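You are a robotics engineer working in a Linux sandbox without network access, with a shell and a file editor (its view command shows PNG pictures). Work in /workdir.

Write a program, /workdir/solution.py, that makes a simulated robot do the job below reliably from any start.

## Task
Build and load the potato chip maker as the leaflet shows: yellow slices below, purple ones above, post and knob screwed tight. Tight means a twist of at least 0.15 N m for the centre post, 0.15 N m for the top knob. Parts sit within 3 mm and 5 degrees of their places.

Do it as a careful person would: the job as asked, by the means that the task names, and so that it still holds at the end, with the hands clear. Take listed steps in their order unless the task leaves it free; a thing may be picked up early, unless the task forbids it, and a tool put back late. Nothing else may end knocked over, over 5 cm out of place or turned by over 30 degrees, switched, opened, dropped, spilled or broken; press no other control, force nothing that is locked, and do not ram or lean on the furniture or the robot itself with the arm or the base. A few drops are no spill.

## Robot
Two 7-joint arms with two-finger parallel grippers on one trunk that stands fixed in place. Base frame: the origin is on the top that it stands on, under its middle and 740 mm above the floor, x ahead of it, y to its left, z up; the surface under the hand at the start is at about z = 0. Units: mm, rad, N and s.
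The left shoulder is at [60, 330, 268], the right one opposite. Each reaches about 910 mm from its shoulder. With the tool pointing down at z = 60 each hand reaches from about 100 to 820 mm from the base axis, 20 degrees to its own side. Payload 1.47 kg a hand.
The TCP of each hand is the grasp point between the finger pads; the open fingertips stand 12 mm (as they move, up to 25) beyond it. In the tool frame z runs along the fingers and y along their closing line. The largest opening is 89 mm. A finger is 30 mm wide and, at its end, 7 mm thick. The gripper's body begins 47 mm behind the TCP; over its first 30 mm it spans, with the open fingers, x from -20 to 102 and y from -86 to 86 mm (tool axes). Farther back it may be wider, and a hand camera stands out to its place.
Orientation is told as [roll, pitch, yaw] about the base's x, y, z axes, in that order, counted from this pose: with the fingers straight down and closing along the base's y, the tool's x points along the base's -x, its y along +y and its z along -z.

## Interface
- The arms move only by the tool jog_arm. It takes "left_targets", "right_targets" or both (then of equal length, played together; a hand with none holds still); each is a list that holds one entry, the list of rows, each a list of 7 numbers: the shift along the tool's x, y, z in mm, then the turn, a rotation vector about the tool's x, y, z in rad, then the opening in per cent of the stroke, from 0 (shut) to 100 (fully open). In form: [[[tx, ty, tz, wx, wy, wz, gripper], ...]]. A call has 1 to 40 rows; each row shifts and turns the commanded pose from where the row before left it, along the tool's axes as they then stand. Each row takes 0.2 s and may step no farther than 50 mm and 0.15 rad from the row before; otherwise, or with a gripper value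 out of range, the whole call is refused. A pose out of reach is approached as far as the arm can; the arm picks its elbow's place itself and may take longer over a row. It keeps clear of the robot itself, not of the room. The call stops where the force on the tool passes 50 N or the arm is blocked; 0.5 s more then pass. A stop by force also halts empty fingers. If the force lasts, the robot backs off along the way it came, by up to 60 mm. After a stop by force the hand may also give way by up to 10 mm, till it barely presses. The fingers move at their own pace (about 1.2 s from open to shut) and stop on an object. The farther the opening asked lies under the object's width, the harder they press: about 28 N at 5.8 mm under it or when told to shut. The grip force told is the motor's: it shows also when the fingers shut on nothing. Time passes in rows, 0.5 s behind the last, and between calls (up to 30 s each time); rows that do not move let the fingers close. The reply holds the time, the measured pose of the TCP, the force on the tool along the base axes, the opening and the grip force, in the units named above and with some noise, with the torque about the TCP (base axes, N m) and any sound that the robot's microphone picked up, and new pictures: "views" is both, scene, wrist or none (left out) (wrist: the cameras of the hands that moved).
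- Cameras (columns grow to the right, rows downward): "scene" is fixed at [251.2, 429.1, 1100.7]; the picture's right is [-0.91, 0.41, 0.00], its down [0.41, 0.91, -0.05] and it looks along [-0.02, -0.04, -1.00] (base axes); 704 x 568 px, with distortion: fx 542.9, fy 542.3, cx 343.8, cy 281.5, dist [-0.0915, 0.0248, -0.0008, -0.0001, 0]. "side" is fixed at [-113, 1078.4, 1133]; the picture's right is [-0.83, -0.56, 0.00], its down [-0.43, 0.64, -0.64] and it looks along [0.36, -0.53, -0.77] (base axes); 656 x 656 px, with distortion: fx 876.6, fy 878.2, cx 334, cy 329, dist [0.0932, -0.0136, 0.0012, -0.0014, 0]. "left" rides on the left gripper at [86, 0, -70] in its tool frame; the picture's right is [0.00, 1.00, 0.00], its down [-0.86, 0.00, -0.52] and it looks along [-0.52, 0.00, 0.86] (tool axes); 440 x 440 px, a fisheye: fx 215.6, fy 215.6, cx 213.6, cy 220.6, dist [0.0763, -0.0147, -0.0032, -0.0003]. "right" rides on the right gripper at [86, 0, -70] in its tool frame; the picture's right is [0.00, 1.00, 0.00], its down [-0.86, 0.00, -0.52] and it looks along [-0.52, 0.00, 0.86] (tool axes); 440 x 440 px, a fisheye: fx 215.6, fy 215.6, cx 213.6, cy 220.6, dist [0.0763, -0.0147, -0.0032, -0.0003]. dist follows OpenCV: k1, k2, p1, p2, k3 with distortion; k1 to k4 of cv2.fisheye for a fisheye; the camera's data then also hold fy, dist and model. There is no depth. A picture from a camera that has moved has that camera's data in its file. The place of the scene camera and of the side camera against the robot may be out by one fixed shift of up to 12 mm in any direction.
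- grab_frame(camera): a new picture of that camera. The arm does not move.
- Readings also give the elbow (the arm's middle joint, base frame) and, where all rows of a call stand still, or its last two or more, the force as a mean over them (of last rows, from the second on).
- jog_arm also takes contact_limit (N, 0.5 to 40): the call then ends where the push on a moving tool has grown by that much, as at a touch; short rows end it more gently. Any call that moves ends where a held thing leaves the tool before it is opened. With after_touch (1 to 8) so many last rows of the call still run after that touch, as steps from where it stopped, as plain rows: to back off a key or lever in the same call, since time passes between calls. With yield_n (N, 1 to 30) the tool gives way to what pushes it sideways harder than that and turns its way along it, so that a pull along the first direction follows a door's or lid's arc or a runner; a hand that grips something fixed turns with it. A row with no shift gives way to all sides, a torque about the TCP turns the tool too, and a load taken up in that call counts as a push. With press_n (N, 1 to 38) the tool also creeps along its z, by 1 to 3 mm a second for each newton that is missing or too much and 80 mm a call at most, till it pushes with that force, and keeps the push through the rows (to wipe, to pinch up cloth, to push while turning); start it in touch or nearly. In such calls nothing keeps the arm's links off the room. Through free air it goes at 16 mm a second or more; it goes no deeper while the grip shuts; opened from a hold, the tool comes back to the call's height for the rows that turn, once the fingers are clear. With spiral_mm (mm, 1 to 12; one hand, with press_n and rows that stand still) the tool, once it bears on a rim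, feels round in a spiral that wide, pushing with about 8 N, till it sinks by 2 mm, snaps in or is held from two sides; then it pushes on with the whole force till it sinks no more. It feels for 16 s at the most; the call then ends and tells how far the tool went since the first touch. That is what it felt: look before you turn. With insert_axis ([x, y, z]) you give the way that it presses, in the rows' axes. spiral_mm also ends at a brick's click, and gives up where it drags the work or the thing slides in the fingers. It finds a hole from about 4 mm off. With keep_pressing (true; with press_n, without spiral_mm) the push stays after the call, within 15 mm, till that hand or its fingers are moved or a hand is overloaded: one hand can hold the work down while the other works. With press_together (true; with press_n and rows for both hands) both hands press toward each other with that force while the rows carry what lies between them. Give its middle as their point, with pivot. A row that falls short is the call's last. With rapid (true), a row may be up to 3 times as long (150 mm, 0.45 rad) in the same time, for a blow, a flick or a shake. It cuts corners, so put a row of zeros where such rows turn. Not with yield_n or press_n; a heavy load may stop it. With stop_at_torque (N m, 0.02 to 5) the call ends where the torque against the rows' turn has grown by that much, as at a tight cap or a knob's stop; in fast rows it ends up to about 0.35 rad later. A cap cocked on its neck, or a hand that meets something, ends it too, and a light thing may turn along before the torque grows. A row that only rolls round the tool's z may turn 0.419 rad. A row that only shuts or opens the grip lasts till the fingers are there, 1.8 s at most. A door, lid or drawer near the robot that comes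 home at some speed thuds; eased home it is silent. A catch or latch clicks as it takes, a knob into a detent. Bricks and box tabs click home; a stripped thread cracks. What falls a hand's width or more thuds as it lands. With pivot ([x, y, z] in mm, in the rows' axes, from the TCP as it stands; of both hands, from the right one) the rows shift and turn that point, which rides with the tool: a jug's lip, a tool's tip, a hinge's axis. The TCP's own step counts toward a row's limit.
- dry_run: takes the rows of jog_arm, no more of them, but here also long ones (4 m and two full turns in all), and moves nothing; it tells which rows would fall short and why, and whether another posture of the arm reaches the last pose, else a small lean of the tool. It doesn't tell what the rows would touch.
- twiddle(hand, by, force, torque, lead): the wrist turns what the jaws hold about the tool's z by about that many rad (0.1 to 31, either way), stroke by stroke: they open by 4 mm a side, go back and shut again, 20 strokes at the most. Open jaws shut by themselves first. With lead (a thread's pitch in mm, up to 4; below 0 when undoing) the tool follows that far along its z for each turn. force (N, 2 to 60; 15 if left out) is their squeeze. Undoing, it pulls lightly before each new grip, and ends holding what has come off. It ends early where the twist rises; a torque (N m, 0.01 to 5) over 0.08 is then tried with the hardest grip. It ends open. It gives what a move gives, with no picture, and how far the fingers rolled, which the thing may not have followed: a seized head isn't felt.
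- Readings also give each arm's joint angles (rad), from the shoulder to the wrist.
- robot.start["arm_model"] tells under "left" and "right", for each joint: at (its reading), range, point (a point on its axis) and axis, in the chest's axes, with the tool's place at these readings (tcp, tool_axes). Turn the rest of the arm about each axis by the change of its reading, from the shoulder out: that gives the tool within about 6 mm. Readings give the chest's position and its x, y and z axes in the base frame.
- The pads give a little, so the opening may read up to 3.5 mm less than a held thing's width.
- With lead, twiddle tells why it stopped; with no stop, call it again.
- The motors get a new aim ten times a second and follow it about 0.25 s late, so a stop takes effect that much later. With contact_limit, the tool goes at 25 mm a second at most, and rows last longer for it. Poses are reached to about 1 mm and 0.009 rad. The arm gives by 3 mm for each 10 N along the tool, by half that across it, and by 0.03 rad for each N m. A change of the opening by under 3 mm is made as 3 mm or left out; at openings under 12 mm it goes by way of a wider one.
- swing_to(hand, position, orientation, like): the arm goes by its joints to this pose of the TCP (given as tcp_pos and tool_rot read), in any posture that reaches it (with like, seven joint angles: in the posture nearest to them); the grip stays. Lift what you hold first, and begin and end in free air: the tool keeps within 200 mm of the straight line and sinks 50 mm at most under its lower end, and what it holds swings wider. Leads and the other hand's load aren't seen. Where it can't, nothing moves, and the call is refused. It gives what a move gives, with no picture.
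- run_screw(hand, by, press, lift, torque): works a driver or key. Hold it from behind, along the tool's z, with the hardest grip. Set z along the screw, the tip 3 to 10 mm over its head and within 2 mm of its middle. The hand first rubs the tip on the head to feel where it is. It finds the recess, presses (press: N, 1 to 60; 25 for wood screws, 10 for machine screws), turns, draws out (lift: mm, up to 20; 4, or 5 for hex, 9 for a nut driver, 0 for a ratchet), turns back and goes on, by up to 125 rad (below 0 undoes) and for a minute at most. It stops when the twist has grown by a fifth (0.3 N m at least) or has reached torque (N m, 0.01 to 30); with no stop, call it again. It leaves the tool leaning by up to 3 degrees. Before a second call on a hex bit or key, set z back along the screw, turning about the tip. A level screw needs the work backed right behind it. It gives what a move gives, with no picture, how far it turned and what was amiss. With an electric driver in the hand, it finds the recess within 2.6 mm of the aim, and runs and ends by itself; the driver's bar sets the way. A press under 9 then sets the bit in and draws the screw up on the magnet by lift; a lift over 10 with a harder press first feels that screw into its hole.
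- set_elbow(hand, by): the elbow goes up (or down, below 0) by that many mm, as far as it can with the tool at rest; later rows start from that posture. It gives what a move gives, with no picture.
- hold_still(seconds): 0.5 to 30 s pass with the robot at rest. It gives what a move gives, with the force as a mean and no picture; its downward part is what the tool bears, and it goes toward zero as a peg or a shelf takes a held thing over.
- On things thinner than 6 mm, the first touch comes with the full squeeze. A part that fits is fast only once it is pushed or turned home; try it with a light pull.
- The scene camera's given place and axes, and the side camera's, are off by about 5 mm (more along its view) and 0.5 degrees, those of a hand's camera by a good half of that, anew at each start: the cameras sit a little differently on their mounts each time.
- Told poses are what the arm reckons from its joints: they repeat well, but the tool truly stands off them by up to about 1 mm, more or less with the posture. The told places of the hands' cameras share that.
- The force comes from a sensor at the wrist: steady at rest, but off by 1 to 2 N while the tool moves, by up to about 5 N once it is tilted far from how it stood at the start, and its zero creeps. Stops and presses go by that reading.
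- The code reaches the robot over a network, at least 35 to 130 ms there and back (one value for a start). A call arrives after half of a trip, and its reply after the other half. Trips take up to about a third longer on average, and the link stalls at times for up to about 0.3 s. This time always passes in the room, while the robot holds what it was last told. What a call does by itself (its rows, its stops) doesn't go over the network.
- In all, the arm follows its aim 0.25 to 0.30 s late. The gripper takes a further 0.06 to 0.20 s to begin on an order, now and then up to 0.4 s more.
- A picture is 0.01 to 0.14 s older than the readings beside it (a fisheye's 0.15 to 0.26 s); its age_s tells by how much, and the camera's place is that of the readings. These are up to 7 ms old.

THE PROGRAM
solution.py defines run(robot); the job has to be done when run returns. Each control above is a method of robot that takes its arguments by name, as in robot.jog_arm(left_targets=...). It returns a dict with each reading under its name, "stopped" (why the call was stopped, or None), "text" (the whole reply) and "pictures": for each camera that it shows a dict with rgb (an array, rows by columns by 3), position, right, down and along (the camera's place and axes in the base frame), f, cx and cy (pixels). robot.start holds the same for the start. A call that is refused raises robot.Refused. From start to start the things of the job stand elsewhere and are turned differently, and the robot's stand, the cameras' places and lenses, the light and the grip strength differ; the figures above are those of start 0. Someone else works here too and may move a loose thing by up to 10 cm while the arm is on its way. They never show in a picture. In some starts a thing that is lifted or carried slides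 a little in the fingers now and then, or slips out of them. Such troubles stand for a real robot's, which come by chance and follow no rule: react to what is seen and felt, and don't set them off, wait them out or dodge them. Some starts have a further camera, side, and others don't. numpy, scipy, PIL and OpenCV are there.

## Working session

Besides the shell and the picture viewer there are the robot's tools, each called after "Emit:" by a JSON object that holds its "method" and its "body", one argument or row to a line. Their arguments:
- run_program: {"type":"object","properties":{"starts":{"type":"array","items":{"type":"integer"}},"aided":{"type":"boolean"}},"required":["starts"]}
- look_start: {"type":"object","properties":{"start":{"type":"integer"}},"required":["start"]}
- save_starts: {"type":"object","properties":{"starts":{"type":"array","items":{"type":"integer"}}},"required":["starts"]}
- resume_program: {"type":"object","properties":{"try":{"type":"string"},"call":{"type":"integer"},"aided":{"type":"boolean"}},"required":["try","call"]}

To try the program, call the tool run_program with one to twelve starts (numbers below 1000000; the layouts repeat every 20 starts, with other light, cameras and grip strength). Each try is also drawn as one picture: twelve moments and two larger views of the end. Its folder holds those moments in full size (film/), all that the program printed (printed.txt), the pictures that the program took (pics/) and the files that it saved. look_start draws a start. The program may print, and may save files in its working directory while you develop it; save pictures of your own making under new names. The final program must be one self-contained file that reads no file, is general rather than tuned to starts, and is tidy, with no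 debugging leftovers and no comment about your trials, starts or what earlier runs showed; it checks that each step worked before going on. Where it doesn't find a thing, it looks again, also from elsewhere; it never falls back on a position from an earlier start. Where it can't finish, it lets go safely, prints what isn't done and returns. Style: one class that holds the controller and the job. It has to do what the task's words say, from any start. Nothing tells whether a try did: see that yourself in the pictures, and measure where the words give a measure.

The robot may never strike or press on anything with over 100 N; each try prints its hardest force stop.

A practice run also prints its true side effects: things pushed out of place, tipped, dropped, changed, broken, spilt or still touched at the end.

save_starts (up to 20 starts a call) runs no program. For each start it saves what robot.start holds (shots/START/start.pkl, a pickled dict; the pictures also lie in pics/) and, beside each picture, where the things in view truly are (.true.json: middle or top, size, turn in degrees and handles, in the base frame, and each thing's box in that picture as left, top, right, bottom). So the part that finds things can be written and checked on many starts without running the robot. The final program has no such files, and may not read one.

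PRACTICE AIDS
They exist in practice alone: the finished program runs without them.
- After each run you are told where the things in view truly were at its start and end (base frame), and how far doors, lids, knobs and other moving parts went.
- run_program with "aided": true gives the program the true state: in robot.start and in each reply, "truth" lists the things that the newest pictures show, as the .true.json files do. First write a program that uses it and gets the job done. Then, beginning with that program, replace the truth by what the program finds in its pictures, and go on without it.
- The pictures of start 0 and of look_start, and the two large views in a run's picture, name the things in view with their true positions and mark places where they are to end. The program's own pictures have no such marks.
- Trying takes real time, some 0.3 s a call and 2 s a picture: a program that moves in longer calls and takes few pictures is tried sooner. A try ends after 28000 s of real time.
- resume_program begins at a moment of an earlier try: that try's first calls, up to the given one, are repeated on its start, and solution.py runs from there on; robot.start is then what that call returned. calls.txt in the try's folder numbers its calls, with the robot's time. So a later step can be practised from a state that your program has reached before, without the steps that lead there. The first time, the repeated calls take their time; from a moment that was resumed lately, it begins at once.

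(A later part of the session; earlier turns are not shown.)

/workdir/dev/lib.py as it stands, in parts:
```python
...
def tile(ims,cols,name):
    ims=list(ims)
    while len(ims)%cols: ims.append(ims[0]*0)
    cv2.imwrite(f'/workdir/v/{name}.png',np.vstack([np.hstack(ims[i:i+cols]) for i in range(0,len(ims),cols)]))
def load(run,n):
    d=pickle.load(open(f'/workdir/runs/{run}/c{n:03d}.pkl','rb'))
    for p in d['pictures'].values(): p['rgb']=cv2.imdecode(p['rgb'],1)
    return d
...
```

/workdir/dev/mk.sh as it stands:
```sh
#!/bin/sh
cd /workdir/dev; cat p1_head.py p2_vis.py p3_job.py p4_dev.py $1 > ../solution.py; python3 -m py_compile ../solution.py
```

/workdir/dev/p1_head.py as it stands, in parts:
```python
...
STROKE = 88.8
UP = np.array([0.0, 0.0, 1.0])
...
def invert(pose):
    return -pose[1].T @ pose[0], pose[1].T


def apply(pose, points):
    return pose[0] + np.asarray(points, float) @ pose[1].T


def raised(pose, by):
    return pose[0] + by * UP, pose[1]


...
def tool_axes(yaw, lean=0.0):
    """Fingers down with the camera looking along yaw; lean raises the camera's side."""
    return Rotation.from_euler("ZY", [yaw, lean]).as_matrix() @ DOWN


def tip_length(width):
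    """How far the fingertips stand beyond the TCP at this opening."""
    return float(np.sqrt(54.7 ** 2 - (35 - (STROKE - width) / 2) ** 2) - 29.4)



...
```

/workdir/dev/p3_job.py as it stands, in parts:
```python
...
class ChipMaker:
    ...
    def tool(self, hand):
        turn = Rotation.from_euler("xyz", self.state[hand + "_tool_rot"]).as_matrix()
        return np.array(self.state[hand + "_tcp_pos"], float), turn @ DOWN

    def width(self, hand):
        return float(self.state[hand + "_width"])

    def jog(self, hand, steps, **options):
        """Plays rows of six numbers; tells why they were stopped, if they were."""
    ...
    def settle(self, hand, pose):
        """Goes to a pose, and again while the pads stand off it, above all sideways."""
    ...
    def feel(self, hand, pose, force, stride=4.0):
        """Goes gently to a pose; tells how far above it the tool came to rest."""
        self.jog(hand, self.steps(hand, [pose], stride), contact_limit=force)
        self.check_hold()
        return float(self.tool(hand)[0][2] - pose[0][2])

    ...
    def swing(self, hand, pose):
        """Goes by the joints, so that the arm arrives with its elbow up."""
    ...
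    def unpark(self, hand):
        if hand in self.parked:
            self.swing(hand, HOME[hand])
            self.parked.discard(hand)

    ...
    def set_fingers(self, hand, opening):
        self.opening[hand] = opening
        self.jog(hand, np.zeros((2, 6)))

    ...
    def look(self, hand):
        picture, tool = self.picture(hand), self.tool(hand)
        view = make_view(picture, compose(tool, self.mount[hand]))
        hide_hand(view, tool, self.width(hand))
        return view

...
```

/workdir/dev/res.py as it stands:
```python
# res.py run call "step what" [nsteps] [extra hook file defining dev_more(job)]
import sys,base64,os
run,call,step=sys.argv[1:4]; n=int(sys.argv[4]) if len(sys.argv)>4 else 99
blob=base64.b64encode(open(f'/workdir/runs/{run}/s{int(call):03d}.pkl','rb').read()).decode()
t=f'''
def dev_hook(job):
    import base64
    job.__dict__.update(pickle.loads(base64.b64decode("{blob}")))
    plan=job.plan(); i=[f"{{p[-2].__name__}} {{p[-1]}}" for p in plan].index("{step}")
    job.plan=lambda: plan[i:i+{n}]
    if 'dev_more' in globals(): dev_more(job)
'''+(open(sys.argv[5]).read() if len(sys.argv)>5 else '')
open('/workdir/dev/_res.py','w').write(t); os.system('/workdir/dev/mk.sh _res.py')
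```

```bash
cd /workdir/runs; sed "s/\.0\([],]\)/\1/g; s/  */ /g; s/'name': 'yellow potato slice', //; s/'size': .44, 3, 44., //" 015_start12/log.txt | cut -c1-330 | tail -n +11
```

```text
[15 58.8] posture [ 0.83 0.08 0. 2.03 -0.33 1.42 0.95] [0.646, 0.086, 0.195, 2.026, -0.346, 1.429, 0.963]
[26 78.1] [{'centre': [387, 131, 1], 'yaw': 161, 'tilt': 90, 'foot_top_z': [0, 3]}]
[34 88.5] jog_arm {'stopped': "stopped in row 13 (right hand): the force on the tool changed by as much as was asked"}
[34 88.5] feel 2.87 [-0.1, 0.1, 0.2]
[35 89.3] [-1.3 -0.6 0.07] [-0.4, 0.2, -0.1]
[36 91.2] width 0.0 [-0.3 0.3 2.77] [-0.2, 0, 4.7] 15.9
[37 92.1] jog_arm {'stopped': 'stopped in row 3 (right hand): the held thing left the tool; the commanded pose is now the measured one'}
[37 92.1] SETBACK the yellow slipped out of the fingers
Traceback (most recent call last):
 File "solution.py", line 1173, in run
 step(what)
 ~~~~^^^^^^
 File "solution.py", line 1255, in <lambda>
 job.plan=lambda:[(lambda w:go(),0)]
 ~~^^
 File "solution.py", line 1246, in go
 job.rise(h,30); job.look(h); L(T())
 ~~~~~~~~^^^^^^
 File "solution.py", line 674, in rise
 self.move(hand, raised(self.tool(hand), by), stride=15.0)
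 ~~~~~~~~~^^^^^^^^^^^^^^^^^^^^^^^^^^^^^^^^^^^^^^^^^^^^^^^^
 File "solution.py", line 650, in move
 self.check_hold()
 ~~~~~~~~~~~~~~~^^
 File "solution.py", line 849, in check_hold
 raise Setback(f"the {kind} slipped out of the fingers")
<run_path>.Setback: the yellow slipped out of the fingers

During handling of the above exception, another exception occurred:

Traceback (most recent call last):
 File "solution.py", line 1221, in run
 try: job.run()
 ~~~~~~~^^
 File "solution.py", line 1177, in run
 self.recover()
 ~~~~~~~~~~~~^^
 File "solution.py", line 1256, in <lambda>
 job.recover=lambda:1/0
 ~^~
ZeroDivisionError: division by zero
cpu 1
```

```bash
cd /workdir/dev; ls ../runs/015_start12/*.pkl | xargs -n1 basename | tr '\n' ' '; python3 - <<'EOF'
from lib import *
ns=[int(f[-7:-4]) for f in sorted(glob.glob('/workdir/runs/015_start12/c*.pkl'))]
a=list(load('015_start12',ns[-2])['pictures'].values())[0]['rgb'][...,::-1]; b=list(load('015_start12',ns[-1])['pictures'].values())[0]['rgb'][...,::-1]
tile([cv2.resize(a,(660,660)),cv2.resize(b[130:295,130:295],(660,660),interpolation=cv2.INTER_CUBIC)],2,'k5')
EOF
```

```text
c003.pkl c005.pkl c008.pkl c024.pkl c026.pkl c029.pkl s000.pkl 
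```

View /workdir/v/k5.png

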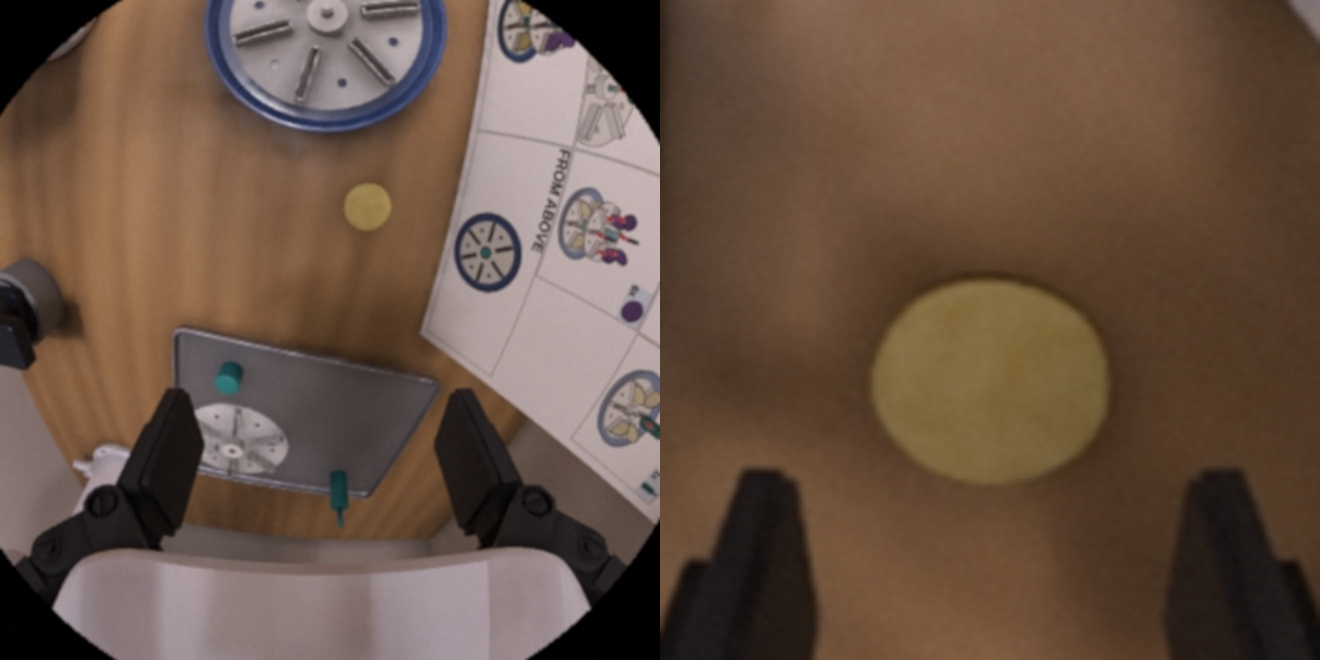

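```bash
cd /workdir/dev; cat > x4.py <<'EOF'

def dev_more(job):
    def go():
        L=job.log; h='right'; job.parked={'left'}; job.opening[h]=52
        T=lambda:[t for t in job.state['truth'] if 'yellow' in t['name'] and t['centre'][1]<400]
        for dz,to in ((0,0),(0,41),(1,41),(1,0),(2.5,41),(-0.7,41),(2.5,0),(0,0)):
            job.look(h); c=np.array(T()[0]['centre']); c[2]=1.5
            g=(c+(tip_length(44)-1.2)*UP,tool_axes(np.pi+0.8)); job.settle(h,raised(g,8))
            left=job.feel(h,raised(g,-4),3,1.0)
            if dz: job.jog(h,[[0,0,dz,0,0,0]])
            a=job.tool(h)[0]-g[0]; f=job.state[h+'_contact_force']
            job.set_fingers(h,to); L('try',dz,to,a,f,'width',job.width(h),job.tool(h)[0]-g[0],job.state[h+'_contact_force'],job.state[h+'_gripper_force'])
            job.jog(h,[[0,0,-10,0,0,0]]*3); job.look(h); L('   up',job.width(h),T()[0]['centre'],T()[0]['tilt'],apply(invert(job.tool(h)),T()[0]['centre']))
            job.jog(h,[[0,0,9,0,0,0]]*2); job.set_fingers(h,52); job.jog(h,[[0,0,-10,0,0,0]]*2)
    job.plan=lambda:[(lambda w:go(),0)]
    job.recover=lambda:1/0
EOF
python3 res.py 012_start12 24 "load 0" 1 x4.py
```

```text
(no output)
```

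Emit:
{"method": "resume_program", "body": {
  "try": "015_start12",
  "call": 53,
  "aided": true
}}

```text
start 12: the program ran to its end; ended at 201 s after 95 calls; force stops 0; side effects: ch slice05 broken; picture: runs/016_start12/film.png
truly, at the start (base frame, mm): drip dish middle [328.0, 284.0, 21.0], turned 170.0 degrees; slotted ring middle [267.0, -201.0, 13.0], turned -97.0 degrees; yellow potato slice middle [232.0, 568.0, 28.0], turned -96.0 degrees; yellow potato slice middle [276.0, 563.0, 28.0], turned -96.0 degrees; yellow potato slice middle [320.0, 559.0, 28.0], turned -96.0 degrees; yellow potato slice middle [364.0, 554.0, 28.0], turned -96.0 degrees; yellow potato slice middle [407.0, 550.0, 28.0], turned -96.0 degrees; yellow potato slice middle [451.0, 546.0, 28.0], turned -96.0 degrees; slotted ring middle [426.0, -129.0, 13.0], turned -97.0 degrees; purple potato slice middle [240.0, 647.0, 28.0], turned -96.0 degrees; purple potato slice middle [284.0, 643.0, 28.0], turned -96.0 degrees; purple potato slice middle [328.0, 638.0, 28.0], turned -96.0 degrees; purple potato slice middle [372.0, 634.0, 28.0], turned -96.0 degrees; purple potato slice middle [415.0, 630.0, 28.0], turned -96.0 degrees; purple potato slice middle [459.0, 625.0, 28.0], turned -96.0 degrees; centre post middle [426.0, -260.0, 49.0], turned 83.0 degrees
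truly, at the end (base frame, mm): drip dish middle [328.0, 284.0, 21.0], turned 170.0 degrees; slotted ring middle [267.0, -201.0, 13.0], turned -97.0 degrees; yellow potato slice middle [232.0, 568.0, 28.0], turned -96.0 degrees; yellow potato slice middle [276.0, 563.0, 28.0], turned -96.0 degrees; yellow potato slice middle [320.0, 559.0, 28.0], turned -96.0 degrees; yellow potato slice middle [364.0, 554.0, 28.0], turned -96.0 degrees; yellow potato slice middle [407.0, 550.0, 28.0], turned -96.0 degrees; yellow potato slice middle [371.0, 149.0, 1.0], turned 159.0 degrees; slotted ring middle [328.0, 284.0, 19.0], turned -39.0 degrees; purple potato slice middle [240.0, 647.0, 28.0], turned -96.0 degrees; purple potato slice middle [284.0, 643.0, 28.0], turned -96.0 degrees; purple potato slice middle [328.0, 638.0, 28.0], turned -96.0 degrees; purple potato slice middle [372.0, 634.0, 28.0], turned -96.0 degrees; purple potato slice middle [415.0, 630.0, 28.0], turned -96.0 degrees; purple potato slice middle [459.0, 625.0, 28.0], turned -96.0 degrees; centre post middle [426.0, -260.0, 49.0], turned 83.0 degrees
```

```bash
cd /workdir/runs; grep -v stopped 016_start12/log.txt | sed "s/\.0\([],]\)/\1/g; s/  */ /g" | cut -c1-230 | head -30
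```

```text
[0 0] STEP <lambda> 0
[7 90.8] try 0 0 [-0.2 -0.3 -1.03] [-0.2, 0.2, 0.2] width 30.1 [0.4 0. 1.37] [0.9, 0.5, 3.3] 19.3
[9 92.6] up 0.0 [383, 137, 1] 90 [ 2.1 -7.15 52.09]
[19 104.8] try 0 41 [-0.1 0.4 -1.03] [-0.4, -0.2, 0.6] width 41.9 [0.1 1.2 0.07] [-0.6, -0.4, 2.4] 1.3
[21 106.8] up 41.5 [383, 137, 1] 90 [ 0.25 -0.07 51.5 ]
[29 116.6] try 1 41 [ 0.6 0.7 -1.23] [-0.5, -0.2, 2.2] width 41.2 [1. 0.9 0.27] [0, -0.3, 4.7] 1.5
[31 118.5] up 40.3 [383, 137, 1] 90 [-0.29 0.14 51. ]
[39 129.3] try 1 0 [ 0.1 0.3 -1.23] [-0.7, -0.8, 2.2] width 25.1 [0.9 1.3 1.77] [-0.8, -1, 7.8] 22.3
[41 131.1] up 0.0 [379, 139, 1] 90 [-1.09 -4.33 40.9 ]
[49 142] try 2.5 41 [-0.2 0.1 -1.33] [-1.2, -1.4, 3.8] width 42.5 [1. 0.9 0.17] [-0.6, -1.4, 6.9] 2.3
[51 143.9] up 41.5 [379, 139, 1] 90 [-0.31 -0.21 48.9 ]
[62 160.4] try -0.7 41 [-0.4 0.7 -0.23] [-0.1, 0.1, 0] width 41.5 [-0.4 0.8 0.27] [-0.4, 0.7, 1.7] 0.0
[64 162.4] up 41.5 [379, 139, 1] 90 [ 0.24 0.5 52.6 ]
[75 175.5] try 2.5 0 [ 0.9 0. -1.33] [-1.2, -1.4, 3.7] width 0.0 [ 4.5 -0.1 2.67] [-0.4, 0, 1.6] 16.3
[77 177.3] up 0.0 [374, 146, 1] 90 [ -1.46 -12.1 48.73]
[87 189.7] try 0 0 [ 0.3 0. -1.23] [-0.7, -0.1, 0.4] width 0.0 [0.6 0.8 2.87] [-1, -0.1, 6] 15.8
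[89 191.6] up 0.0 [371, 149, 1] 90 [ 0.6 -4.87 47.4 ]
cpu 1
```

```bash
cd /workdir/dev; grep -c heard ../runs/016_start12/log.txt; cat > x4.py <<'EOF'

def dev_more(job):
    def go():
        L=job.log; h='right'; job.parked={'left'}; job.opening[h]=50
        job.unpark('left'); job.opening['left']=STROKE; job.swing('left',(np.array([170.,330-50,200]),tool_axes(-0.6,0.6)))
        T=lambda:[t for t in job.state['truth'] if 'yellow' in t['name'] and t['centre'][1]<400]
        for to in (40,39,38,37,36,35,34):
            job.look(h); c=np.array(T()[0]['centre']); c[2]=1.5
            g=(c+(tip_length(44)-1.2)*UP,tool_axes(np.pi+0.8)); job.settle(h,raised(g,8))
            left=job.feel(h,raised(g,-4),3,1.0)
            a=job.tool(h)[0]-g[0]; f=job.state[h+'_contact_force']
            job.set_fingers(h,to); job.look(h); L('try',to,a,f,'width',job.width(h),job.tool(h)[0]-g[0],job.state[h+'_contact_force'],job.state[h+'_gripper_force'],T()[0]['centre'],T()[0]['tilt'])
            job.jog(h,[[0,0,-4,0,0,0]]*5); job.look(h); L('   up',job.width(h),job.state[h+'_gripper_force'],T()[0]['centre'],T()[0]['tilt'],apply(invert(job.tool(h)),T()[0]['centre']))
            if T()[0]['centre'][2]>8: break
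            job.jog(h,[[0,0,9,0,0,0]]*1); job.set_fingers(h,50); job.jog(h,[[0,0,-10,0,0,0]]*2)
    job.run=go
EOF
python3 res.py 012_start12 24 "load 0" 1 x4.py
```

```text
0
```

Emit:
{"method": "resume_program", "body": {
  "try": "015_start12",
  "call": 53,
  "aided": true
}}

```text
start 12: the program ran to its end; ended at 96 s after 9 calls; force stops 0; side effects: ch slice05 is still touched; picture: runs/017_start12/film.png
truly, at the start (base frame, mm): drip dish middle [328.0, 284.0, 21.0], turned 170.0 degrees; slotted ring middle [267.0, -201.0, 13.0], turned -97.0 degrees; yellow potato slice middle [232.0, 568.0, 28.0], turned -96.0 degrees; yellow potato slice middle [276.0, 563.0, 28.0], turned -96.0 degrees; yellow potato slice middle [320.0, 559.0, 28.0], turned -96.0 degrees; yellow potato slice middle [364.0, 554.0, 28.0], turned -96.0 degrees; yellow potato slice middle [407.0, 550.0, 28.0], turned -96.0 degrees; yellow potato slice middle [451.0, 546.0, 28.0], turned -96.0 degrees; slotted ring middle [426.0, -129.0, 13.0], turned -97.0 degrees; purple potato slice middle [240.0, 647.0, 28.0], turned -96.0 degrees; purple potato slice middle [284.0, 643.0, 28.0], turned -96.0 degrees; purple potato slice middle [328.0, 638.0, 28.0], turned -96.0 degrees; purple potato slice middle [372.0, 634.0, 28.0], turned -96.0 degrees; purple potato slice middle [415.0, 630.0, 28.0], turned -96.0 degrees; purple potato slice middle [459.0, 625.0, 28.0], turned -96.0 degrees; centre post middle [426.0, -260.0, 49.0], turned 83.0 degrees
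truly, at the end (base frame, mm): drip dish middle [328.0, 284.0, 21.0], turned 170.0 degrees; slotted ring middle [267.0, -201.0, 13.0], turned -97.0 degrees; yellow potato slice middle [232.0, 568.0, 28.0], turned -96.0 degrees; yellow potato slice middle [276.0, 563.0, 28.0], turned -96.0 degrees; yellow potato slice middle [320.0, 559.0, 28.0], turned -96.0 degrees; yellow potato slice middle [364.0, 554.0, 28.0], turned -96.0 degrees; yellow potato slice middle [407.0, 550.0, 28.0], turned -96.0 degrees; yellow potato slice middle [386.0, 132.0, 20.0], turned 161.0 degrees; slotted ring middle [328.0, 284.0, 19.0], turned -39.0 degrees; purple potato slice middle [240.0, 647.0, 28.0], turned -96.0 degrees; purple potato slice middle [284.0, 643.0, 28.0], turned -96.0 degrees; purple potato slice middle [328.0, 638.0, 28.0], turned -96.0 degrees; purple potato slice middle [372.0, 634.0, 28.0], turned -96.0 degrees; purple potato slice middle [415.0, 630.0, 28.0], turned -96.0 degrees; purple potato slice middle [459.0, 625.0, 28.0], turned -96.0 degrees; centre post middle [426.0, -260.0, 49.0], turned 83.0 degrees
```

```bash
cd /workdir/runs; grep -v stopped 017_start12/log.txt | sed "s/\.0\([],]\)/\1/g; s/  */ /g" | cut -c1-230 | head -30
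```

```text
[7 93.2] try 40 [-0.1 -0.5 -0.73] [-0.3, -0.2, 0.4] width 41.5 [ 0. -0.3 0.37] [0.4, 0.3, 2.3] 3.6 [387, 132, 1] 90
[9 95.6] up 41.5 3.2 [386, 132, 20] 90 [ 0.79 -1.05 23.3 ]
cpu 0
```

```bash
cd /workdir/dev; ls; wc -l p*.py; cat p1_head.py
```

```text
_res.py
ba.pkl
ba.py
base.py
cam.py
e1.py
e2.py
e3.py
e4.py
ev.sh
fing.py
inh.py
lat.py
lib.py
mk.sh
p1_head.py
p2_v1.bak
p2_vis.py
p3_job.py
p3_v1.bak
p4_dev.py
res.py
sheet.py
sl.py
sw.py
t1.py
t2.py
t3.py
t4.py
t5.py
t6.py
t7.py
w1.py
x1.py
x2.py
x3.py
x4.py
  132 p1_head.py
  446 p2_vis.py
  608 p3_job.py
   37 p4_dev.py
 1223 total
"""Builds and loads the potato chip maker in the order of its leaflet.

Ring onto the dish's stud, six yellow slices, centre post, second ring, knob, six
purple slices. Things are located by fitting their outlines to the hand cameras'
pictures, and each camera is calibrated on the fingers that it sees. A pose is a
pair (position, rotation matrix) in the base frame. Units: mm, rad, N and N m.
"""
from functools import partial
from types import SimpleNamespace

import cv2
import numpy as np
from scipy.spatial.transform import Rotation

# The parts. Heights count from a part's foot; a slice's pose is that of its middle.
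DISH_R, DISH_RIM, DISH_FLOOR = 95.0, 19.7, 10.0
STUD_R, STUD_H = 4.0, 31.0
RING_R, PLATE_H, HUB_R, HUB_H, BORE_R = 76.0, 3.0, 15.0, 18.0, 4.5
SLOT_AT, SLOT_H, DRAIN_AT, DRAIN_R = 50.0, 16.0, 55.0, 3.8
POST_R, POST_H, KNOB_R, KNOB_H = 13.3, 58.0, 13.8, 27.0
SLICE_R, SLICE_T = 22.0, 3.0
RACK_HALF, RACK_H, RACK_SLICE_Z = (79.3, 134.0), 18.0, 28.0
RACK_SLOTS = np.array([[x, 44.0 * (k - 2.5), RACK_SLICE_Z] for x in (-40, 40) for k in range(6)])
SIXTH = np.pi / 3

# The robot.
HANDS = ("left", "right")
OTHER = {"left": "right", "right": "left"}
SHOULDER = {"left": np.array([60.0, 330.0, 268.0]), "right": np.array([60.0, -330.0, 268.0])}
STROKE = 88.8
UP = np.array([0.0, 0.0, 1.0])
DOWN = np.diag([-1.0, 1.0, -1.0])
CAMERA = (np.array([86.0, 0.0, -70.0]),
          Rotation.from_matrix([[0, -0.8557, -0.5174], [1, 0, 0], [0, -0.5174, 0.8557]]).as_matrix())


# ---------------------------------------------------------------- geometry

def wrap(angle, period=2 * np.pi):
    return (angle + period / 2) % period - period / 2


def heading(angle):
    return np.stack([np.cos(angle), np.sin(angle), np.zeros_like(angle)], -1)


def bearing(vector):
    return float(np.arctan2(vector[1], vector[0]))


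def flat(vector):
    """The level length of a vector."""
    return float(np.hypot(vector[0], vector[1]))


def at_height(point, z):
    return np.array([point[0], point[1], z], float)


def turned(rotvec):
    return Rotation.from_rotvec(rotvec).as_matrix()


def turn_between(first, second):
    """The rotation vector, in the first one's axes, that leads to the second."""
    return Rotation.from_matrix(first.T @ second).as_rotvec()


def slant(axis):
    """The angle between a direction and the vertical."""
    return float(np.arctan2(flat(axis), axis[2]))


def compose(first, second):
    return first[0] + first[1] @ second[0], first[1] @ second[1]


def invert(pose):
    return -pose[1].T @ pose[0], pose[1].T


def apply(pose, points):
    return pose[0] + np.asarray(points, float) @ pose[1].T


def raised(pose, by):
    return pose[0] + by * UP, pose[1]


def backed(pose, by):
    """A tool pose drawn back along its fingers."""
    return pose[0] - by * pose[1][:, 2], pose[1]


def upright(point, yaw=0.0):
    return np.asarray(point, float), turned(yaw * UP)


def tool_axes(yaw, lean=0.0):
    """Fingers down with the camera looking along yaw; lean raises the camera's side."""
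    return Rotation.from_euler("ZY", [yaw, lean]).as_matrix() @ DOWN


def tip_length(width):
    """How far the fingertips stand beyond the TCP at this opening."""
    return float(np.sqrt(54.7 ** 2 - (35 - (STROKE - width) / 2) ** 2) - 29.4)



def joint_angles(model, chest, poses):
    """An arm's elbow-up joint angles for tool poses; NaN for those out of its reach."""
    at, axes, points = (np.array(model[key], float) for key in ("at", "axis", "point"))
    targets, rotations = (np.array(column) for column in zip(*poses))
    out = targets - chest - points[0]
    azimuth = np.arctan2(out[:, 1], out[:, 0])
    roll = wrap(np.arctan2(rotations[:, 1, 0], rotations[:, 0, 0]) - azimuth)
    angles = np.tile([0, 0, 0, 2.2, 0, 0.9, 0], (len(poses), 1))
    angles[:, 0], angles[:, 6] = azimuth * axes[0, 2], -roll * axes[0, 2]
    for _ in range(40):
        frame, origin, lines = np.tile(np.eye(3), (len(poses), 1, 1)), np.tile(chest, (len(poses), 1)), []
        for joint in range(7):
            axis, point = frame @ axes[joint], frame @ points[joint] + origin
            frame = turned(axis * (angles[:, [joint]] - at[joint])) @ frame
            origin = point - frame @ points[joint]
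            lines.append((axis * (joint != 2), point))
        tcp = frame @ np.array(model["tcp"]) + origin
        turns = Rotation.from_matrix(rotations @ np.array(model["tool_axes"]) @ frame.swapaxes(1, 2)).as_rotvec()
        miss = np.hstack([(targets - tcp) / 200, turns])
        slopes = np.stack([np.hstack([np.cross(axis, tcp - point) / 200, axis]) for axis, point in lines], 1)
        steps = np.linalg.solve(slopes @ slopes.swapaxes(1, 2) + 0.003 * np.eye(7), slopes @ miss[..., None])[..., 0]
        angles += steps / np.maximum(1, np.abs(steps).max(1, keepdims=True) / 0.25)
    return np.where(np.abs(miss).max(1, keepdims=True) < 0.005, angles, np.nan)
```

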